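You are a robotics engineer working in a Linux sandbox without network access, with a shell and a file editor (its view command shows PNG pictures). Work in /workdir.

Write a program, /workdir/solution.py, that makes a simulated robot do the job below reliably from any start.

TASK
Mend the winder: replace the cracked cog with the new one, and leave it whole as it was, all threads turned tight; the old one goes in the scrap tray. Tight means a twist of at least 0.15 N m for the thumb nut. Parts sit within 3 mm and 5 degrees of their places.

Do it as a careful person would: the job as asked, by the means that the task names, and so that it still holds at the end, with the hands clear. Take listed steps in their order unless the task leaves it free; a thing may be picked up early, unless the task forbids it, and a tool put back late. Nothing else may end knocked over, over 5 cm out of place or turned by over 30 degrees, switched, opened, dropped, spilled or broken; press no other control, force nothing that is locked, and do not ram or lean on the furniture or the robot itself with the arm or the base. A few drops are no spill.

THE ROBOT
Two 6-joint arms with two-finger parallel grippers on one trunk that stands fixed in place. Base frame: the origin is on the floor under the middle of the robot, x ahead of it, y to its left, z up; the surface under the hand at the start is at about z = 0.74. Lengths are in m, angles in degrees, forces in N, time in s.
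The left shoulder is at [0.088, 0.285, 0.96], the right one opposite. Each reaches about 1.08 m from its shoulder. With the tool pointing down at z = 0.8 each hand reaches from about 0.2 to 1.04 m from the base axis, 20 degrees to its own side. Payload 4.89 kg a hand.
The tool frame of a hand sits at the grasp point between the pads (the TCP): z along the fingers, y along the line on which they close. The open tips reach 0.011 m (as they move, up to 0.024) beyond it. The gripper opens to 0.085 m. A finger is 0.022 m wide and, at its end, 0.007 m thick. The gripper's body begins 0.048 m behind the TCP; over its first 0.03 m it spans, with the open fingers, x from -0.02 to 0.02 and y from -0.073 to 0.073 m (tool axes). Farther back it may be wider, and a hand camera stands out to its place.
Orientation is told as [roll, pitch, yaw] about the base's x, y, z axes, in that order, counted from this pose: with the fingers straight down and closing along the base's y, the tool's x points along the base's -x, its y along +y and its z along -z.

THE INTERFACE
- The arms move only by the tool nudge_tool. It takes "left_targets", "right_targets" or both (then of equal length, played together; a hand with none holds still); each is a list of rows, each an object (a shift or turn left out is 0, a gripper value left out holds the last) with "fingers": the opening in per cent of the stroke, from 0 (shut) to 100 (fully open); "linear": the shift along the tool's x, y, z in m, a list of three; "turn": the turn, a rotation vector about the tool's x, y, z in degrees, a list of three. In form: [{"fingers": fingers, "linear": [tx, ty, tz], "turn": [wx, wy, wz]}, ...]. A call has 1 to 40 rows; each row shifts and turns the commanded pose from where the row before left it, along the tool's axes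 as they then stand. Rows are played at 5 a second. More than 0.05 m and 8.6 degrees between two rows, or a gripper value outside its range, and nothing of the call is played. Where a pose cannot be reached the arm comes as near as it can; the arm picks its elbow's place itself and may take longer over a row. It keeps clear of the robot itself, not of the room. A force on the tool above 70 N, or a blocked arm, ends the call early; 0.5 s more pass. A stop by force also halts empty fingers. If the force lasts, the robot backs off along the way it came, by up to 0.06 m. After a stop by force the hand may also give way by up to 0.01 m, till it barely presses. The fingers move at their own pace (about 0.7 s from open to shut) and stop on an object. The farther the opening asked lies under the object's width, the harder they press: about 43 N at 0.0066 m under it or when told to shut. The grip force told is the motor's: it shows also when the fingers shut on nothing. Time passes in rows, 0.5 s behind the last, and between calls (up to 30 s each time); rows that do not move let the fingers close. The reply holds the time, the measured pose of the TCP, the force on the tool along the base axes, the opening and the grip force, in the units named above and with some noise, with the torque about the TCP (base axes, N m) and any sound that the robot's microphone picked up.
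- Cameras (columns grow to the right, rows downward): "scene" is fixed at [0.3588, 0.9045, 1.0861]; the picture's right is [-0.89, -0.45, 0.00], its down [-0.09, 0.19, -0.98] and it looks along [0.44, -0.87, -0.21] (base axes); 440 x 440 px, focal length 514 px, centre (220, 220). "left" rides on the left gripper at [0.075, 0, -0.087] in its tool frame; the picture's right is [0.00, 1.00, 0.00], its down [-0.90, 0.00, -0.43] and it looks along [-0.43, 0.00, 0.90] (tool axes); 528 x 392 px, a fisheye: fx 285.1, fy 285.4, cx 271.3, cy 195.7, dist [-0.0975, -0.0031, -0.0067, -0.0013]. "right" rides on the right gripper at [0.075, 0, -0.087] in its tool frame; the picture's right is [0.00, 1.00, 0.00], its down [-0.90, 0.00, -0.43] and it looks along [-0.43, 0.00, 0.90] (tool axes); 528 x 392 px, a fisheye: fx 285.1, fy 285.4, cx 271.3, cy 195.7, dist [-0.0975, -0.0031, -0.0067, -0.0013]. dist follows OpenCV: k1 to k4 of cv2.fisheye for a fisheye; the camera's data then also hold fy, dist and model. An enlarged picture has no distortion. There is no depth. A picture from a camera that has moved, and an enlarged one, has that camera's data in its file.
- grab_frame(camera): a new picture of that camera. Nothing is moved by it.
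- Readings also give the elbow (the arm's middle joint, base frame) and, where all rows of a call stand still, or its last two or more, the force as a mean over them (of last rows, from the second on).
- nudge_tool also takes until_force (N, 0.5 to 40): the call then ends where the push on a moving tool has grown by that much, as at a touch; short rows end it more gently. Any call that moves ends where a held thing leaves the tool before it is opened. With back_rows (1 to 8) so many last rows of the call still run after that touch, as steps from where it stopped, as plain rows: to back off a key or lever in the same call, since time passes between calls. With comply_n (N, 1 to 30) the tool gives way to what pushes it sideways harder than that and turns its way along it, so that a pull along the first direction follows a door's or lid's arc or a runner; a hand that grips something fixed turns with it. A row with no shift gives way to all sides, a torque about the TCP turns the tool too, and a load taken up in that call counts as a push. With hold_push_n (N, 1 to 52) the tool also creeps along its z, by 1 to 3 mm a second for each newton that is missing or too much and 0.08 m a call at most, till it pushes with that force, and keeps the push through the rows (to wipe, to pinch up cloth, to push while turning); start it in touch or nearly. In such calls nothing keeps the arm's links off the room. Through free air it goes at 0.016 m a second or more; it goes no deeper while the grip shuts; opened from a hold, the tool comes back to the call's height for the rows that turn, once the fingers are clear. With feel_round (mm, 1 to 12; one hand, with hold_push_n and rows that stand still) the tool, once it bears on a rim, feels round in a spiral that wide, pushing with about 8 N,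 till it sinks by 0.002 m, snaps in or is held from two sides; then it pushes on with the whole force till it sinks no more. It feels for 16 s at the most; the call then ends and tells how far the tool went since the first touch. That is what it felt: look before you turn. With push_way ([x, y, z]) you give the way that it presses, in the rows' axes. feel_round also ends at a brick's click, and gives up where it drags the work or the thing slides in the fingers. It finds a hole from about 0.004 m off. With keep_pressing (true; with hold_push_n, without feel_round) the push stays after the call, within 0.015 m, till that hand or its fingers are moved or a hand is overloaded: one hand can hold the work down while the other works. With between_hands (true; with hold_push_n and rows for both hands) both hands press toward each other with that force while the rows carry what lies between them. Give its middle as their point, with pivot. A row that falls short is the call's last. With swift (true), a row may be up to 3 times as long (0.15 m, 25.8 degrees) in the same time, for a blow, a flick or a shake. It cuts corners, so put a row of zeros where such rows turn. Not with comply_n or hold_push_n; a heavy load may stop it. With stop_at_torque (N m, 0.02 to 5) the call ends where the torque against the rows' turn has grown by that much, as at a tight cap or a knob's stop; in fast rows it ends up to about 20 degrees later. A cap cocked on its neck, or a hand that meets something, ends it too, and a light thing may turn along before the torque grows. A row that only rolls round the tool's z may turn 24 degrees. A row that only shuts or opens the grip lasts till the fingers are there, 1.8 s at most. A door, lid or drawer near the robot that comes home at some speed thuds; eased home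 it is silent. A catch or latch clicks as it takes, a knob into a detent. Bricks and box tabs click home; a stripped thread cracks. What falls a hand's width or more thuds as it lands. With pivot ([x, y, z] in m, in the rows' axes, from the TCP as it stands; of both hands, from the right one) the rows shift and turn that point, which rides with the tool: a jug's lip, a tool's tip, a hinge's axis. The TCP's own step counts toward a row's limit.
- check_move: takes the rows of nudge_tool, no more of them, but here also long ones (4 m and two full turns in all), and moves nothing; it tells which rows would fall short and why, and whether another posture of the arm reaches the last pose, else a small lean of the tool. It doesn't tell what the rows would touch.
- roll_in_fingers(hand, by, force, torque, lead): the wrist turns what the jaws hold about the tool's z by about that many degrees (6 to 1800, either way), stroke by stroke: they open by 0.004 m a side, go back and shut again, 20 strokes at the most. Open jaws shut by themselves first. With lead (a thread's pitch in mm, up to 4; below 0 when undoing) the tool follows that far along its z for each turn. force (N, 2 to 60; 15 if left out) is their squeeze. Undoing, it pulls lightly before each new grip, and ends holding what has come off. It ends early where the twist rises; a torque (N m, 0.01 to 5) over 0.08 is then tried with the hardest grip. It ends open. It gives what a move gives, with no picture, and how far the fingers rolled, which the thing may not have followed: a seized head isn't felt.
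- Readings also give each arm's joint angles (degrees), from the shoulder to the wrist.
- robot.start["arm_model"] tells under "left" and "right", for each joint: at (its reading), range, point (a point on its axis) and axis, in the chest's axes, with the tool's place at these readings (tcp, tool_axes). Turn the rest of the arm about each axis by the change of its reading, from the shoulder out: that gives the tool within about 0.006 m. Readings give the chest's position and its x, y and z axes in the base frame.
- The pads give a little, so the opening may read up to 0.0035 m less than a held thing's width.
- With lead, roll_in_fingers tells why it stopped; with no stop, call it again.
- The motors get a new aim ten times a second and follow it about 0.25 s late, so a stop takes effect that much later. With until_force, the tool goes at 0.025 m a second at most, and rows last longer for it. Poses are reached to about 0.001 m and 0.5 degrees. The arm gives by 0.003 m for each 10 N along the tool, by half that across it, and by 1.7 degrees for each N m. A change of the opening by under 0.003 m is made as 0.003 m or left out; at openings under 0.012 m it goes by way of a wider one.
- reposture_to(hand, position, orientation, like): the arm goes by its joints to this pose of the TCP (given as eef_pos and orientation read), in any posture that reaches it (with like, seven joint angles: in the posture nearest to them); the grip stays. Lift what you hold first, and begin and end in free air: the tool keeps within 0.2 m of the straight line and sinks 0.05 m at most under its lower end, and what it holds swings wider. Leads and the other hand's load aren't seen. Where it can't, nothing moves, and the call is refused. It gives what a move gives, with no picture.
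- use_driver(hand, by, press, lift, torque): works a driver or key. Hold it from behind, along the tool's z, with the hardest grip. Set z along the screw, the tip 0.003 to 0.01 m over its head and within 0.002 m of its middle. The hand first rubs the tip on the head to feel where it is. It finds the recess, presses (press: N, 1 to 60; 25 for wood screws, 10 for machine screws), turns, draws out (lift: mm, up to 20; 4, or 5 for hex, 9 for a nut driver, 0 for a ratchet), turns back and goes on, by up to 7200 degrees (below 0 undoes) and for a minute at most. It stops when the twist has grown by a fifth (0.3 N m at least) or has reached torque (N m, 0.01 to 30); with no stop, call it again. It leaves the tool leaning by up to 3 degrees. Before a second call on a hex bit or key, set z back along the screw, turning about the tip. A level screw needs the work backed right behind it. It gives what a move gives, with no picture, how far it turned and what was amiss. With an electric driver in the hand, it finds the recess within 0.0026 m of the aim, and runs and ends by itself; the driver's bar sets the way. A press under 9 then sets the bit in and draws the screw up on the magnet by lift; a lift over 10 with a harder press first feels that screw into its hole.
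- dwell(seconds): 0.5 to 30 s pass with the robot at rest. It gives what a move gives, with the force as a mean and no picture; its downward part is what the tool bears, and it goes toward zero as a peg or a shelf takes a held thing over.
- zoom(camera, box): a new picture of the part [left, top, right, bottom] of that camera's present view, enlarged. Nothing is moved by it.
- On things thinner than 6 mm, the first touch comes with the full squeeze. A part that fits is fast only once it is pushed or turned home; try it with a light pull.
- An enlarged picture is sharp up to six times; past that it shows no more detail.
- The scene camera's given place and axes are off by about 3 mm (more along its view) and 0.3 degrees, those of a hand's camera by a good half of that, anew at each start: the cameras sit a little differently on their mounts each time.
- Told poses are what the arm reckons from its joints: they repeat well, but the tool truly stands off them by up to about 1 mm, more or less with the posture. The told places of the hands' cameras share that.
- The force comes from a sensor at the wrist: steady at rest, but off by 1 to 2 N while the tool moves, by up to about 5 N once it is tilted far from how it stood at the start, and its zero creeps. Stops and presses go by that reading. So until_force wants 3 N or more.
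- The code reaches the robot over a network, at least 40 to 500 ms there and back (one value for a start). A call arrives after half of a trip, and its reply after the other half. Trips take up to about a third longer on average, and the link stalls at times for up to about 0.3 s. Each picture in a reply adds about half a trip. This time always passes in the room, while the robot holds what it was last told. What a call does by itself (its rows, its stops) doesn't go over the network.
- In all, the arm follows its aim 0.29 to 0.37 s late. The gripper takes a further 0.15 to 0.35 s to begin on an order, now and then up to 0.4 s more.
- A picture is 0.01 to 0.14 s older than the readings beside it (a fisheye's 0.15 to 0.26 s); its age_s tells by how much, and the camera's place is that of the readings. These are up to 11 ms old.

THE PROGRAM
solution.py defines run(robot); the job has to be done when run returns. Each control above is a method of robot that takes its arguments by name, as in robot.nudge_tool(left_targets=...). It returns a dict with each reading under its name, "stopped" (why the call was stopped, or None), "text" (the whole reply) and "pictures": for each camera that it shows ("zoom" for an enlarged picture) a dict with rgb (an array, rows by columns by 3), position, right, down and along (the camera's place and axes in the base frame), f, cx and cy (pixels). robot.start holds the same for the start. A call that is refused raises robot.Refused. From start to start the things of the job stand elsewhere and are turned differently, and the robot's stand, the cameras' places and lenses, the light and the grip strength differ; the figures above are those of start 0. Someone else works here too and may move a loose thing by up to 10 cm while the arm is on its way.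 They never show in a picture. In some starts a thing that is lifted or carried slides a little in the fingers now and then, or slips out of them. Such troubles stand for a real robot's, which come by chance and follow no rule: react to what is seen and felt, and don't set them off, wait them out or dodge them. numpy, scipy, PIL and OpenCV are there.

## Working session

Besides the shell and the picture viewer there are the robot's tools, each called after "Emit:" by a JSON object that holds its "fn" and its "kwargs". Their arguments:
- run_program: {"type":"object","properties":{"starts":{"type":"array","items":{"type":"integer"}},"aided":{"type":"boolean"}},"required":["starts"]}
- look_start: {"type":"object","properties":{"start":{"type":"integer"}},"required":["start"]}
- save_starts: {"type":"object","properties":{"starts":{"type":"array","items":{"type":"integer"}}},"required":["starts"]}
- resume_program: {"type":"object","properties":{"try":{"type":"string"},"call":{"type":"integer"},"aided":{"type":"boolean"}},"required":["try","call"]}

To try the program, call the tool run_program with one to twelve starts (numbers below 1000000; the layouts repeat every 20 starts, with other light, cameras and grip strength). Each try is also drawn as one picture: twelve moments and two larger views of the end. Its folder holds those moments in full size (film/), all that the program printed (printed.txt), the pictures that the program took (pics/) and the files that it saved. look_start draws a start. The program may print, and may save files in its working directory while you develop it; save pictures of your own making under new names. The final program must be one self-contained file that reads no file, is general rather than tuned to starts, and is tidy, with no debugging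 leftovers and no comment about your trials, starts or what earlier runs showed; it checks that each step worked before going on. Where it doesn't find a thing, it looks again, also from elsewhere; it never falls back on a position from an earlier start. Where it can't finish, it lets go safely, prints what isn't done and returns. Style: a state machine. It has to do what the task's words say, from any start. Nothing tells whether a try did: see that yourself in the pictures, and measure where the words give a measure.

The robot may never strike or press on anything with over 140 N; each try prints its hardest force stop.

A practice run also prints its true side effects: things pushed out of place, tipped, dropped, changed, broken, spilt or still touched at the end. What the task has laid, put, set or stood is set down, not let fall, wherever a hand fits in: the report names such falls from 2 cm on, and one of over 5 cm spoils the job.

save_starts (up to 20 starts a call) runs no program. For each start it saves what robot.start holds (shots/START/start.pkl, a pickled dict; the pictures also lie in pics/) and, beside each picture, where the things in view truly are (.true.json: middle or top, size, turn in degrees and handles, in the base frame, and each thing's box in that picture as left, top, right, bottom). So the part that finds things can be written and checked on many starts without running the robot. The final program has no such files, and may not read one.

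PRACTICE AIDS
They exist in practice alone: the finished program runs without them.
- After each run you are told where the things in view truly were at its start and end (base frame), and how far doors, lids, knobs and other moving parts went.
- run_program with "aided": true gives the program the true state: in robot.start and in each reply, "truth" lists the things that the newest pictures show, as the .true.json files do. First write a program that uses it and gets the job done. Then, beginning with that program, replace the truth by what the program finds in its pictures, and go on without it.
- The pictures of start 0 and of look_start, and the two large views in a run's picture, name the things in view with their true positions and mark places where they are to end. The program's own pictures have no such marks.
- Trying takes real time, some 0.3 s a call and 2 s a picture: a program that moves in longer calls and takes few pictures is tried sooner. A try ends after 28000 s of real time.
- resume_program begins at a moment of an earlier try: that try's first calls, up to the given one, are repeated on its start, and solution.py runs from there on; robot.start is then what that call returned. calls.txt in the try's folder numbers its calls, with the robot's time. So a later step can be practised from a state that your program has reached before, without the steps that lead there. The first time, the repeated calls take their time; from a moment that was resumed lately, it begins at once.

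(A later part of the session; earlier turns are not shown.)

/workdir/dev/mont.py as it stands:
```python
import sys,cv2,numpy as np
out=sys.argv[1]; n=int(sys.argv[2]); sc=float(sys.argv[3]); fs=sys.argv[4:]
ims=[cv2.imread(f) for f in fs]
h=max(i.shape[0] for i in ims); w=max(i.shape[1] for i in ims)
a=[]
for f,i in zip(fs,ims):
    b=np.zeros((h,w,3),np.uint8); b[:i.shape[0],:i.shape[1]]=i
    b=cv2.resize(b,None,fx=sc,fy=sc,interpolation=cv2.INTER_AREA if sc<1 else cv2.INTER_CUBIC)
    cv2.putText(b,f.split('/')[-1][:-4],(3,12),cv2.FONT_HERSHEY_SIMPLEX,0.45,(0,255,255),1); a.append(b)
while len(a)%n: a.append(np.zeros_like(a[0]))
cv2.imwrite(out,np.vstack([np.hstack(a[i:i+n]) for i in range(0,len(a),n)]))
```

View /tmp/m.png

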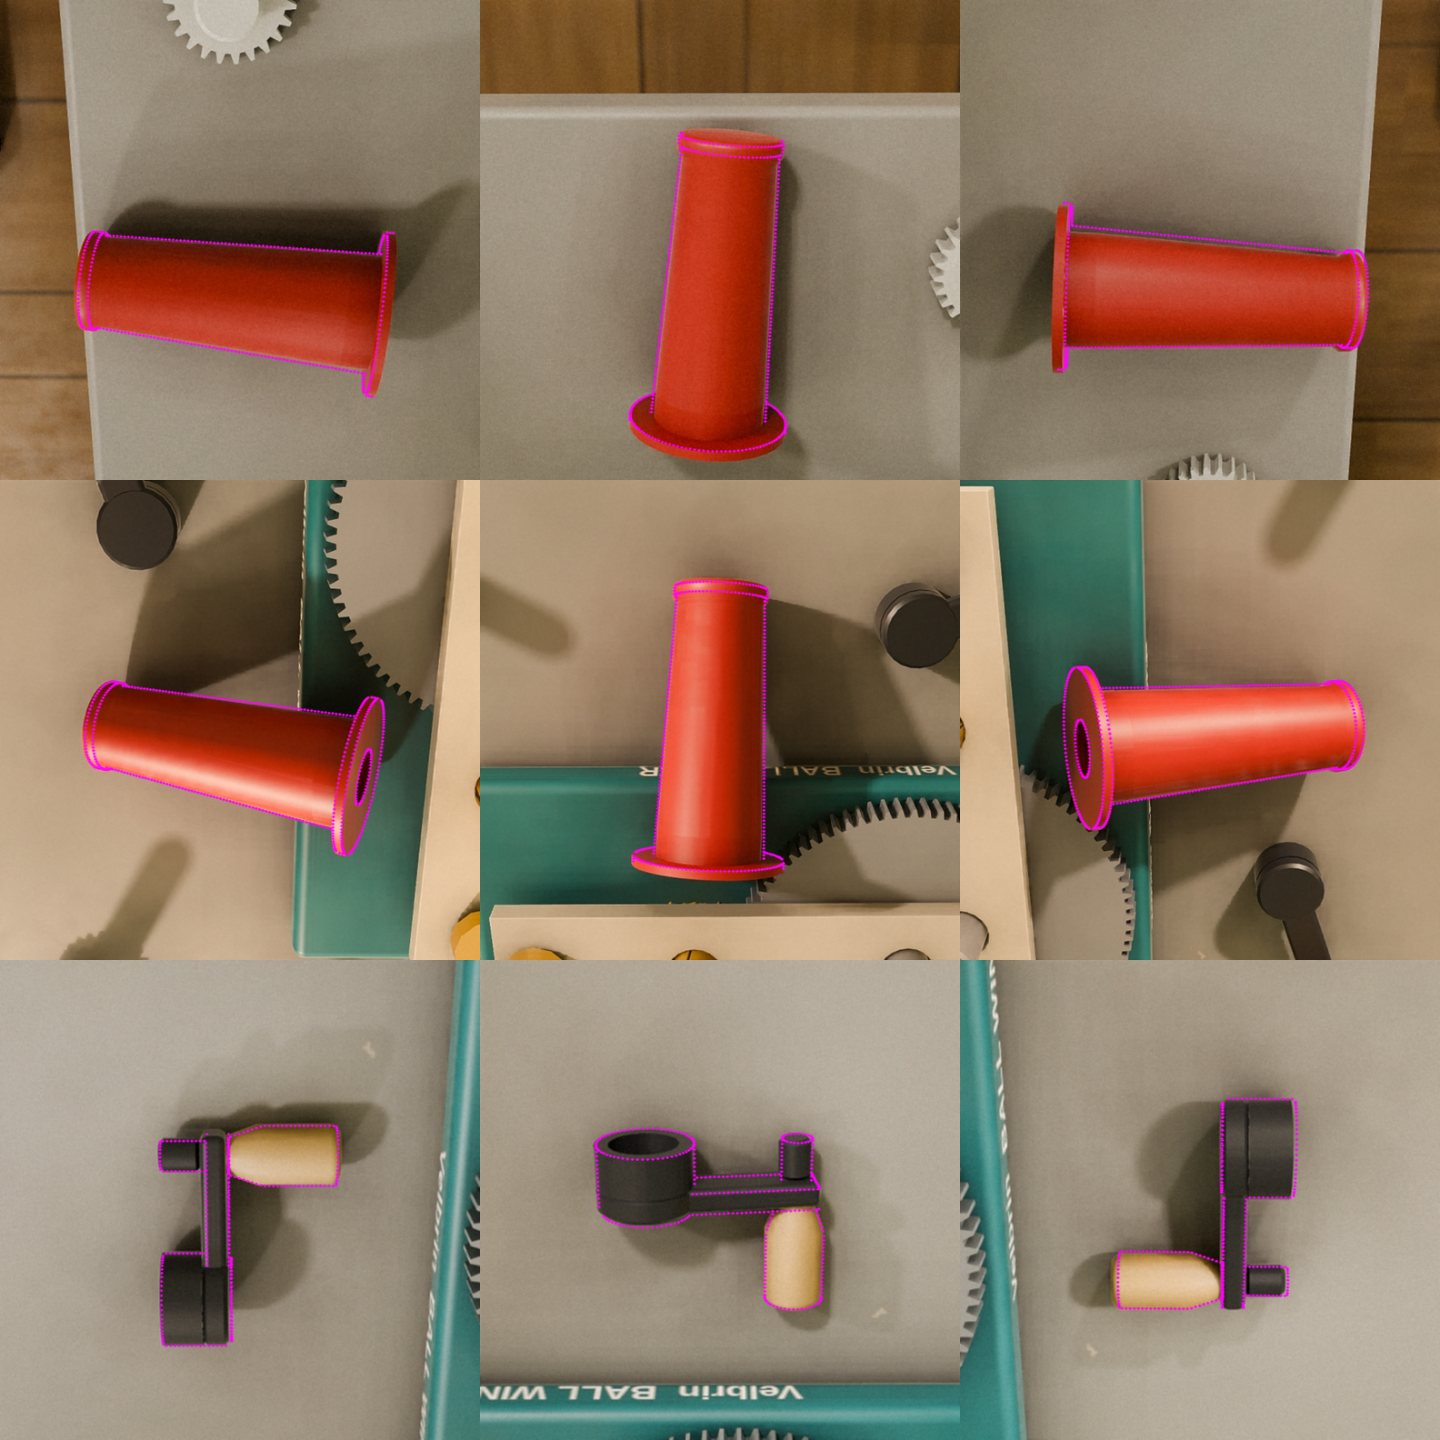

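```bash
cd /workdir; grep -n -A32 "identify core p057" runs/020_start2/log.txt | cut -c1-220; echo; grep -A22 "identify crank p166" runs/020_start11/log.txt | cut -c1-200; grep -A14 "identify left nut p034" runs/020_start10/log.txt | cut -c1-200; grep -A8 "identify left nut p104" runs/020_start6/log.txt | cut -c1-200
```

```text
54:    identify core p057,p059,p061 spot [535.04  52.17 811.3 ] True [0.5, 0.41, 0.39, 0.39] rate [0.59] (529.4,42.1,763.4) yaw 89.1 tilt 95.2 mid [483.1   42.2  763.28] seated False TRUE [482.  47. 760.] yaw -93.0 tilt 
55-[#126 t268] judge take off core left tries 2
56-[#126 t268] locate take off core left tries 2
57-    grasp left True None 0.0s
58-    grasp right True None 0.0s
59-    grasp left False ((0, 0, 54), False, array([ -4.27, -47.97,  -5.09])) 0.1s
60-    measure new cog p064 True [0.67, 0.72, 0.35, 0.91] (481.9,135.4,740.0) yaw 49.9 tilt 0.0 0.3s
61-    measure core p065 True [0.4, 0.54] (529.5,42.2,763.4) yaw 89.2 tilt 95.2 0.2s
62-    missing p063 [] [] 0.7s
63-    grasp left True None 0.0s
64-    grasp right True None 0.0s
65-    grasp left False ((0, 0, 54), False, array([ -4.18, -47.98,  -4.98])) 0.1s
66-    measure core p066 True [0.78] (530.9,42.3,763.4) yaw 89.2 tilt 95.2 0.2s
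67-[#132 t286] take take off core left tries 3
68-      play#134 12 {'until_force': 6} tool [467.8  47.9 766.2] yaw -4.9 e [-0.49  0.09 -0.38] F [-0.6  0.6  0.5] M [-0.04 -0.01 -0.01] w 52.8   
69-[#137 t295] lift take off core left tries 3
70-      play#138 4 {'until_force': 8} tool [468.2  48.3 778.4] yaw -5.3 e [-0.06  0.36 -0.28] F [-0.7  0.5 -1. ] M [-0.05 -0.1  -0.02] w 34.4   
71-[#138 t297] deliver take off core left tries 3
72-[#138 t297] put_down take off core left tries 3
73-    place (-135.0,-60.0,0.0) yaw -90.0 tilt 0.0 0.1s
74-    grip p067 True [0.63, 0.49, 0.58, 0.3, 0.24, 0.69] off (-0.4,1.7,-0.4) yaw 0.1 tilt 0.3 0.3s
75-      play#142 11 {'until_force': 3.5} tool [522.6  49.4 800.9] yaw 0.2 e [0. 0. 0.] F [ 0.8  0.1 -0.5] M [-0.05  0.16 -0.03] w 34.4 stopped in row 10   the force on the tool changed 
76-      play#144 5  tool [570.8  50.1 846. ] yaw 0.2 e [-0.53  0.65  0.29] F [ 1.2  0.2 -1.2] M [-0.05  0.2  -0.05] w 53.2   
77-    measure core p068 True [0.55] (515.1,49.1,740.0) yaw -90.1 tilt 0.0 0.2s
78-[#145 t308] step_done take off core left tries 3
79-[#145 t308] next_step take off core left tries 3
80-[#145 t308] locate take off left nut left tries 0
81-    grasp left True ((0, 0, 6), True, array([  0.,  -0., -90.])) 0.1s
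82-    missing p069 [] [0.78, 0.67, 0.53] 0.2s
83-    grasp left True ((0, 0, 6), True, array([  0.,  -0., -90.])) 0.1s
84-    measure winder p071,p070 True [0.78] (649.9,109.6,740.0) yaw -0.2 tilt 0.0 0.6s
85-    measure left nut p070 True [0.92] (650.4,216.4,785.0) yaw -0.2 tilt 0.0 0.1s
86-[#150 t317] take take off left nut left tries 1

    identify crank p166,p168,p170 spot [614.98 105.85 764.  ] True [0.54, 0.35, 0.32, 0.31] rate [0.46] (609.0,114.3,749.9) yaw 0.7 tilt 86.9 mid [632.51 132.16 750.23] seated False TRUE [632. 133. 75
[#625 t1442] judge fit crank left tries 7
[#625 t1442] locate fit crank left tries 7
    grasp left True None 0.0s
    grasp right True None 0.0s
    grasp left False None 0.0s
    grasp right False None 0.0s
    grasp left True None 0.0s
    grasp right True None 0.0s
    grasp left False None 0.0s
    grasp right False None 0.0s
[#625 t1442] search fit crank left tries 8
    spots crank p172,p173,p174 [[625.0, 129.0, 746.0], [500.0, -236.0, 754.0], [504.0, -176.0, 806.0]] TRUE [632. 133. 751.] yaw -90.0 tilt 90 z [0.734, 0.767] 6.4s
    identify crank p175,p177,p179 spot [625.   129.3  746.09] False [0.41, 0.33, 0.3, 0.29] rate [0.46] (609.0,114.3,749.9) yaw 0.7 tilt 86.9 mid [632.51 132.16 750.23] seated False TRUE [632. 133. 75
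    identify crank p181,p183,p185 spot [ 499.87 -235.75  754.18] False [0.17, 0.16, 0.16, 0.16] rate [0.15] (609.0,114.3,749.9) yaw 0.7 tilt 86.9 mid [632.51 132.16 750.23] seated False TRUE [632. 133
    identify crank p187,p189,p191 spot [ 504.13 -176.41  805.63] False [0.17, 0.16, 0.16, 0.15] rate [0.16] (609.0,114.3,749.9) yaw 0.7 tilt 86.9 mid [632.51 132.16 750.23] seated False TRUE [632. 133
    spots crank p193,p194,p195,p196 [[632.0, 137.0, 740.0], [617.0, 108.0, 764.0], [1098.0, 590.0, 744.0], [1048.0, 506.0, 796.0], [1039.0, 557.0, 785.0], [1006.0, 447.0, 824.0]] TRUE [632. 133. 751.]
    identify crank p197,p199,p201 spot [631.61 136.58 739.98] True [0.57, 0.39, 0.33, 0.32] rate [0.4] (608.1,114.6,752.4) yaw 0.1 tilt 90.3 mid [632.03 132.12 752.38] seated False TRUE [632. 133. 751
[#675 t1582] judge fit crank left tries 9
[#675 t1582] locate fit crank left tries 9
    grasp left True None 0.0s
    grasp right True None 0.0s
    grasp left False None 0.0s
    identify left nut p034,p036,p038 spot [571.6  344.75 752.2 ] True [0.75, 0.72, 0.65, 0.51] rate [0.49] (576.3,344.9,752.5) yaw 174.8 tilt 90.0 mid [571.52 344.99 752.55] seated False TRUE [571. 34
[#131 t290] judge take off left nut left tries 2
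[#131 t290] locate take off left nut left tries 2
    grasp left True None 0.0s
    grasp right True None 0.0s
    grasp left False ((0, 0, 6), False, array([ -0.68, -35.  ,  -1.11])) 0.1s
    missing p040 [] [0.67, 0.62, 0.62, 0.61, 0.64] 0.3s
    grasp left True None 0.0s
    grasp right True None 0.0s
    grasp left False ((0, 0, 6), False, array([ -0.68, -35.  ,  -1.11])) 0.1s
    measure left nut p041 True [0.96] (574.5,345.6,752.5) yaw 175.2 tilt 90.0 0.2s
[#135 t305] take take off left nut left tries 3
      play#140 5 {'until_force': 6} tool [557.3 345.9 769.1] yaw -0.6 e [0.25 0.13 0.19] F [-1.8  0.9 -0.4] M [-0.15 -0.18 -0.06] w 44.9   
[#142 t315] lift take off left nut left tries 3
      play#143 4 {'until_force': 8} tool [556.9 345.7 781. ] yaw -0.6 e [-0.16 -0.12 -0.09] F [-1.7  0.8 -1.2] M [-0.13 -0.2  -0.07] w 23.2   
    identify left nut p104,p106,p108 spot [639.85 246.35 751.63] True [0.87, 0.86, 0.86, 0.86] rate [0.65] (638.7,246.3,740.0) yaw 160.3 tilt 0.0 mid [638.69 246.33 744.75] seated False TRUE [639. 247
[#426 t917] judge fit left nut left tries 3
[#426 t917] locate fit left nut left tries 3
    grasp left True None 0.6s
    grasp right True None 0.6s
    grasp left False None 1.4s
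    grasp right False None 1.3s
    grasp left True None 0.6s
    grasp right True None 0.6s
```

```bash
cd /workdir; grep -l "left the tool" runs/*/log.txt runs/*/printed.txt 2>/dev/null; grep -h -B6 "DROPPED the" runs/*/log.txt | cut -c1-200 | head -60; ls runs | wc -l; ls runs | cut -d_ -f1 | uniq -c
```

```text
runs/010_start0/log.txt
runs/010_start7/log.txt
52
      1 002
      1 003
      1 004
      1 005
      1 006
      1 007
      1 008
      1 009
      8 010
      1 011
      1 012
      1 013
      1 014
      1 015
      1 016
     10 017
     10 018
      4 019
      6 020
```

```bash
cd /workdir; grep -h "grip p" runs/019*/log.txt runs/020*/log.txt | awk '{print}' | sed 's/.*\] off//' | awk '{ if ($5>2) print }' | head -20; grep -h -c "" runs/020*/calls.txt; grep -h "heard" runs/020_start2/log.txt | cut -c1-260 | head
```

```text
649
147
1082
178
754
624
      play#43 7 {'until_force': 18} tool [650.4 139.1 840.4] yaw -90.1 e [ 0.16 -0.21 -0.48] F [ 0.1  0.3 -0.9] M [-0.05  0.    0.  ] w 26.0   heard: pop
      play#380 9  tool [533.1 115.6 890. ] yaw -1.5 e [-142.26   56.29   41.2 ] F [ 0.  -0.1 -1.1] M [0.   0.01 0.  ] w 26.8   heard: thud
      play#738 15 {'until_force': 30} tool [649.2 139.4 836.9] yaw -90.5 e [0. 0. 0.] F [0.8 0.2 3.5] M [-0.04  0.24  0.01] w 0.0 stopped in row 13   the force on the tool changed heard: snap
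```

```bash
cd /workdir; grep -B8 -A3 "left the tool" runs/010_start0/log.txt | cut -c1-250 | head -40; grep -B8 -A3 "left the tool" runs/010_start7/log.txt | cut -c1-250| head -30; ls runs | grep 010; grep -B3 -A25 "play#380 9" runs/020_start2/log.txt | cut -c1-300; tail -25 runs/020_start2/log.txt | cut -c1-220
```

```text
crank 0 0 held 1.6 d [ -1.6  29.9 -37.9] tilt 71 yaw -91.0 w 0.0259 heard: pop
crank 0 1 held 2.5 d [-68.1  32.3 -91.2] tilt 91 yaw -90.0 w 0.0 stopped in row 1 (left hand): the held thing left the tool; the commanded pose is now the measured one
LOST crank {'name': 'crank', 'centre': [0.602, 0.38, 0.751], 'size': [0.061, 0.026, 0.048], 'yaw': -103.0, 'tilt': 90, 'foot_top_z': [0.734, 0.767]}
yarn core 0 3 held 8.2 d [ 0.5 -0.4 -1.2] tilt 0 yaw -82.0 w 0.034 
yarn core 1 3 held 6.2 d [-0.9  0.5  0.4] tilt 0 yaw -82.0 w 0.034 
crank 0 3 held 7.9 d [0.4 0.3 0.6] tilt 0 yaw -90.0 w 0.026 
crank 1 3 held 5.5 d [0.3 0.  0.2] tilt 0 yaw -89.0 w 0.026 
crank 2 3 held 5.5 d [-0.3  0.4  0.6] tilt 0 yaw -89.0 w 0.026 
crank 3 3 held 5.5 d [-0.2 -0.9 -0. ] tilt 0 yaw -88.0 w 0.026 
crank 4 3 held 5.4 d [ 0.7  0.7 -0.3] tilt 0 yaw -88.0 w 0.026 
crank 5 3 held 5.6 d [ 31.  -50.6 -82.6] tilt 89 yaw -36.0 w 0.0 stopped in row 3 (left hand): the held thing left the tool; the commanded pose is now the measured one
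LOST crank {'name': 'crank', 'centre': [0.63, 0.326, 0.751], 'size': [0.061, 0.026, 0.048], 'yaw': -36.0, 'tilt': 90, 'foot_top_z': [0.734, 0.767]}
yarn core 0 3 held 7.6 d [-0.3 -0.7  0.5] tilt 0 yaw -90.0 w 0.0343 
yarn core 1 3 held 5.4 d [ 0.5  0.8 -0.4] tilt 0 yaw -90.0 w 0.0343 
010_start0
010_start1
010_start2
010_start3
010_start4
010_start5
010_start6
010_start7
      play#379 4 {'until_force': 8} tool [482.3 135.7 795.6] yaw -0.2 e [ 0.34 -0.16 -0.29] F [ 0.1 -0.3 -1.1] M [ 0.02  0.01 -0.01] w 18.0   
[#379 t797] deliver fit new cog left tries 1
[#379 t797] fit_part fit new cog left tries 1
      play#380 9  tool [533.1 115.6 890. ] yaw -1.5 e [-142.26   56.29   41.2 ] F [ 0.  -0.1 -1.1] M [0.   0.01 0.  ] w 26.8   heard: thud
   INJECT row 6
   DROPPED injected (532.5,115.6,846.2) yaw 48.5 tilt 0.0
[#380 t800] recover fit new cog left tries 2
[#382 t802] search fit new cog left tries 2
    spots new cog p126,p127,p128 [[498.0, 125.0, 761.0], [362.0, 401.0, 760.0], [790.0, -283.0, 728.0], [374.0, 366.0, 803.0], [759.0, -251.0, 762.0], [726.0, -215.0, 798.0]] TRUE [500. 126. 762.] yaw -80.0 tilt 5 z [0.74, 0.785] 5.4s
    identify new cog p129,p131,p133 spot [497.98 124.82 761.  ] True [0.58, 0.54, 0.52, 0.49] rate [0.55] (501.9,125.7,741.9) yaw 25.2 tilt 4.7 mid [501.46 125.7  762.39] seated False TRUE [500. 126. 762.] yaw -80.0 tilt 5 z [0.74, 0.785] 10.8s
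[#397 t833] judge fit new cog left tries 3
[#397 t833] locate fit new cog left tries 3
    grasp left True ((0, 0, 31), True, array([-0.09, -4.72,  0.  ])) 0.1s
    measure new cog p136 True [0.62, 0.75, 0.8, 0.6, 0.77, 0.93, 0.82, 0.26, 0.85] (501.8,125.7,741.9) yaw 24.9 tilt 4.7 0.3s
    missing p135 [] [] 0.6s
    grasp left True ((0, 0, 31), True, array([-0.12, -4.72,  0.  ])) 0.1s
    measure new cog p137 True [0.87] (501.5,126.0,741.9) yaw 25.0 tilt 4.7 0.4s
[#402 t851] take fit new cog left tries 4
      play#404 7 {'until_force': 6} tool [497.7 126.2 785.6] yaw -0.0 e [-0.2   0.14 -0.12] F [ 0.2 -0.1 -0.9] M [-0.02  0.01  0.03] w 38.8   
[#406 t858] lift fit new cog left tries 4
      play#407 4 {'until_force': 8} tool [497.8 126.2 797.7] yaw -0.0 e [-0.05 -0.   -0.  ] F [ 0.1  0.  -1.4] M [-0.01  0.    0.01] w 17.6   
[#407 t860] deliver fit new cog left tries 4
[#407 t860] fit_part fit new cog left tries 4
    measure winder p138,p139 True [0.73] (650.2,110.0,740.0) yaw -0.1 tilt 0.0 0.4s
    grip p139 True [0.74, 0.52, 0.6, 0.38, 0.39, 0.75] off (0.4,0.0,0.1) yaw 0.9 tilt 0.2 0.4s
[#413 t870] insert fit new cog left tries 5
      play#414 16 {'until_force': 5} tool [649.7  61.8 808.4] yaw 3.9 e [-0.14  0.29  1.5 ] F [0.  0.5 2.3] M [-0.02  0.15  0.03] w 17.6   
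      play#415 10 {'until_force': 8} tool [649.9  61.7 808.3] yaw 3.9 e [0. 0. 0.] F [0.3 0.5 0.2] M [0.02 0.13 0.03] w 17.6 stopped in row 6 ( the force on the tool changed  
[#417 t878] check_seat fit new cog left tries 5
[#730 t1512] insert fit crank left tries 2
      play#731 8 {'until_force': 5} tool [649.5 138.8 823.1] yaw -90.5 e [0. 0. 0.] F [ 1.7 -0.2  0. ] M [-0.01  0.21  0.04] w 26.0 stopped in row 8 ( the force on the tool changed  
      play#732 10 {'until_force': 8} tool [649.5 138.7 823.1] yaw -90.5 e [0. 0. 0.] F [ 1.8 -0.3  0.5] M [0.   0.22 0.04] w 26.0 stopped in row 6 ( the force on the tool changed  
      play#734 5  tool [649.4 139.1 883.5] yaw -90.5 e [-0.2   0.83 -0.7 ] F [ 0.9  0.7 -1.5] M [-0.11  0.12  0.01] w 46.0   
[#734 t1519] snap_home fit crank left tries 2
      play#736 5  tool [649.1 139.5 845.3] yaw -90.5 e [-0.36 -0.35 -0.15] F [ 1.4  0.3 -1.1] M [-0.06  0.19  0.03] w 0.0   
      play#738 15 {'until_force': 30} tool [649.2 139.4 836.9] yaw -90.5 e [0. 0. 0.] F [0.8 0.2 3.5] M [-0.04  0.24  0.01] w 0.0 stopped in row 13   the force on the tool changed heard: snap
      play#739 4  tool [649.  139.8 883.1] yaw -90.5 e [-0.52  1.11 -0.8 ] F [ 1.4  0.  -1.2] M [-0.03  0.17  0.03] w 0.0   
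[#740 t1530] check_seat fit crank left tries 2
    measure winder p196,p197 True [0.8] (648.9,109.8,740.0) yaw -0.5 tilt 0.0 0.6s
    measure crank p197 True [0.85] (649.4,139.1,795.0) yaw -1.6 tilt 0.0 0.1s
[#742 t1530] judge fit crank left tries 2
[#742 t1530] step_done fit crank left tries 2
[#742 t1530] next_step fit crank left tries 2
[#742 t1530] inspect fit crank left tries 2
    missing p198 [] [0.53] 0.0s
    missing p199 [] [0.7, 0.57] 0.2s
    measure winder p200,p201 True [0.66] (649.4,109.7,740.0) yaw -0.4 tilt 0.0 0.5s
    measure core p201 True [0.79] (649.5,61.8,794.0) yaw -0.4 tilt 0.0 0.1s
    missing p202 [] [0.71] 0.1s
    measure winder p203,p204 True [0.84] (648.5,109.9,740.0) yaw -0.4 tilt 0.0 0.6s
    measure crank p204 True [0.76] (649.0,139.2,795.0) yaw -1.4 tilt 0.0 0.1s
[#752 t1542] finish fit crank left tries 2
      play#753 4  tool [ 649.9  157.1 1050.1] yaw -90.0 e [-0.2   0.22  0.06] F [ 1.5  0.1 -1.7] M [-0.04  0.2   0.01] w 85.2   
FINISHED t1549
```

```bash
cd /workdir; python3 dev/mont.py /tmp/m.png 3 0.8 runs/020_start1/p108.png runs/020_start1/p110.png runs/020_start1/p112.png runs/020_start6/p105.png runs/020_start6/p107.png runs/020_start6/p109.png runs/020_start10/p035.png runs/020_start10/p037.png runs/020_start10/p039.png
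```

```text
(no output)
```

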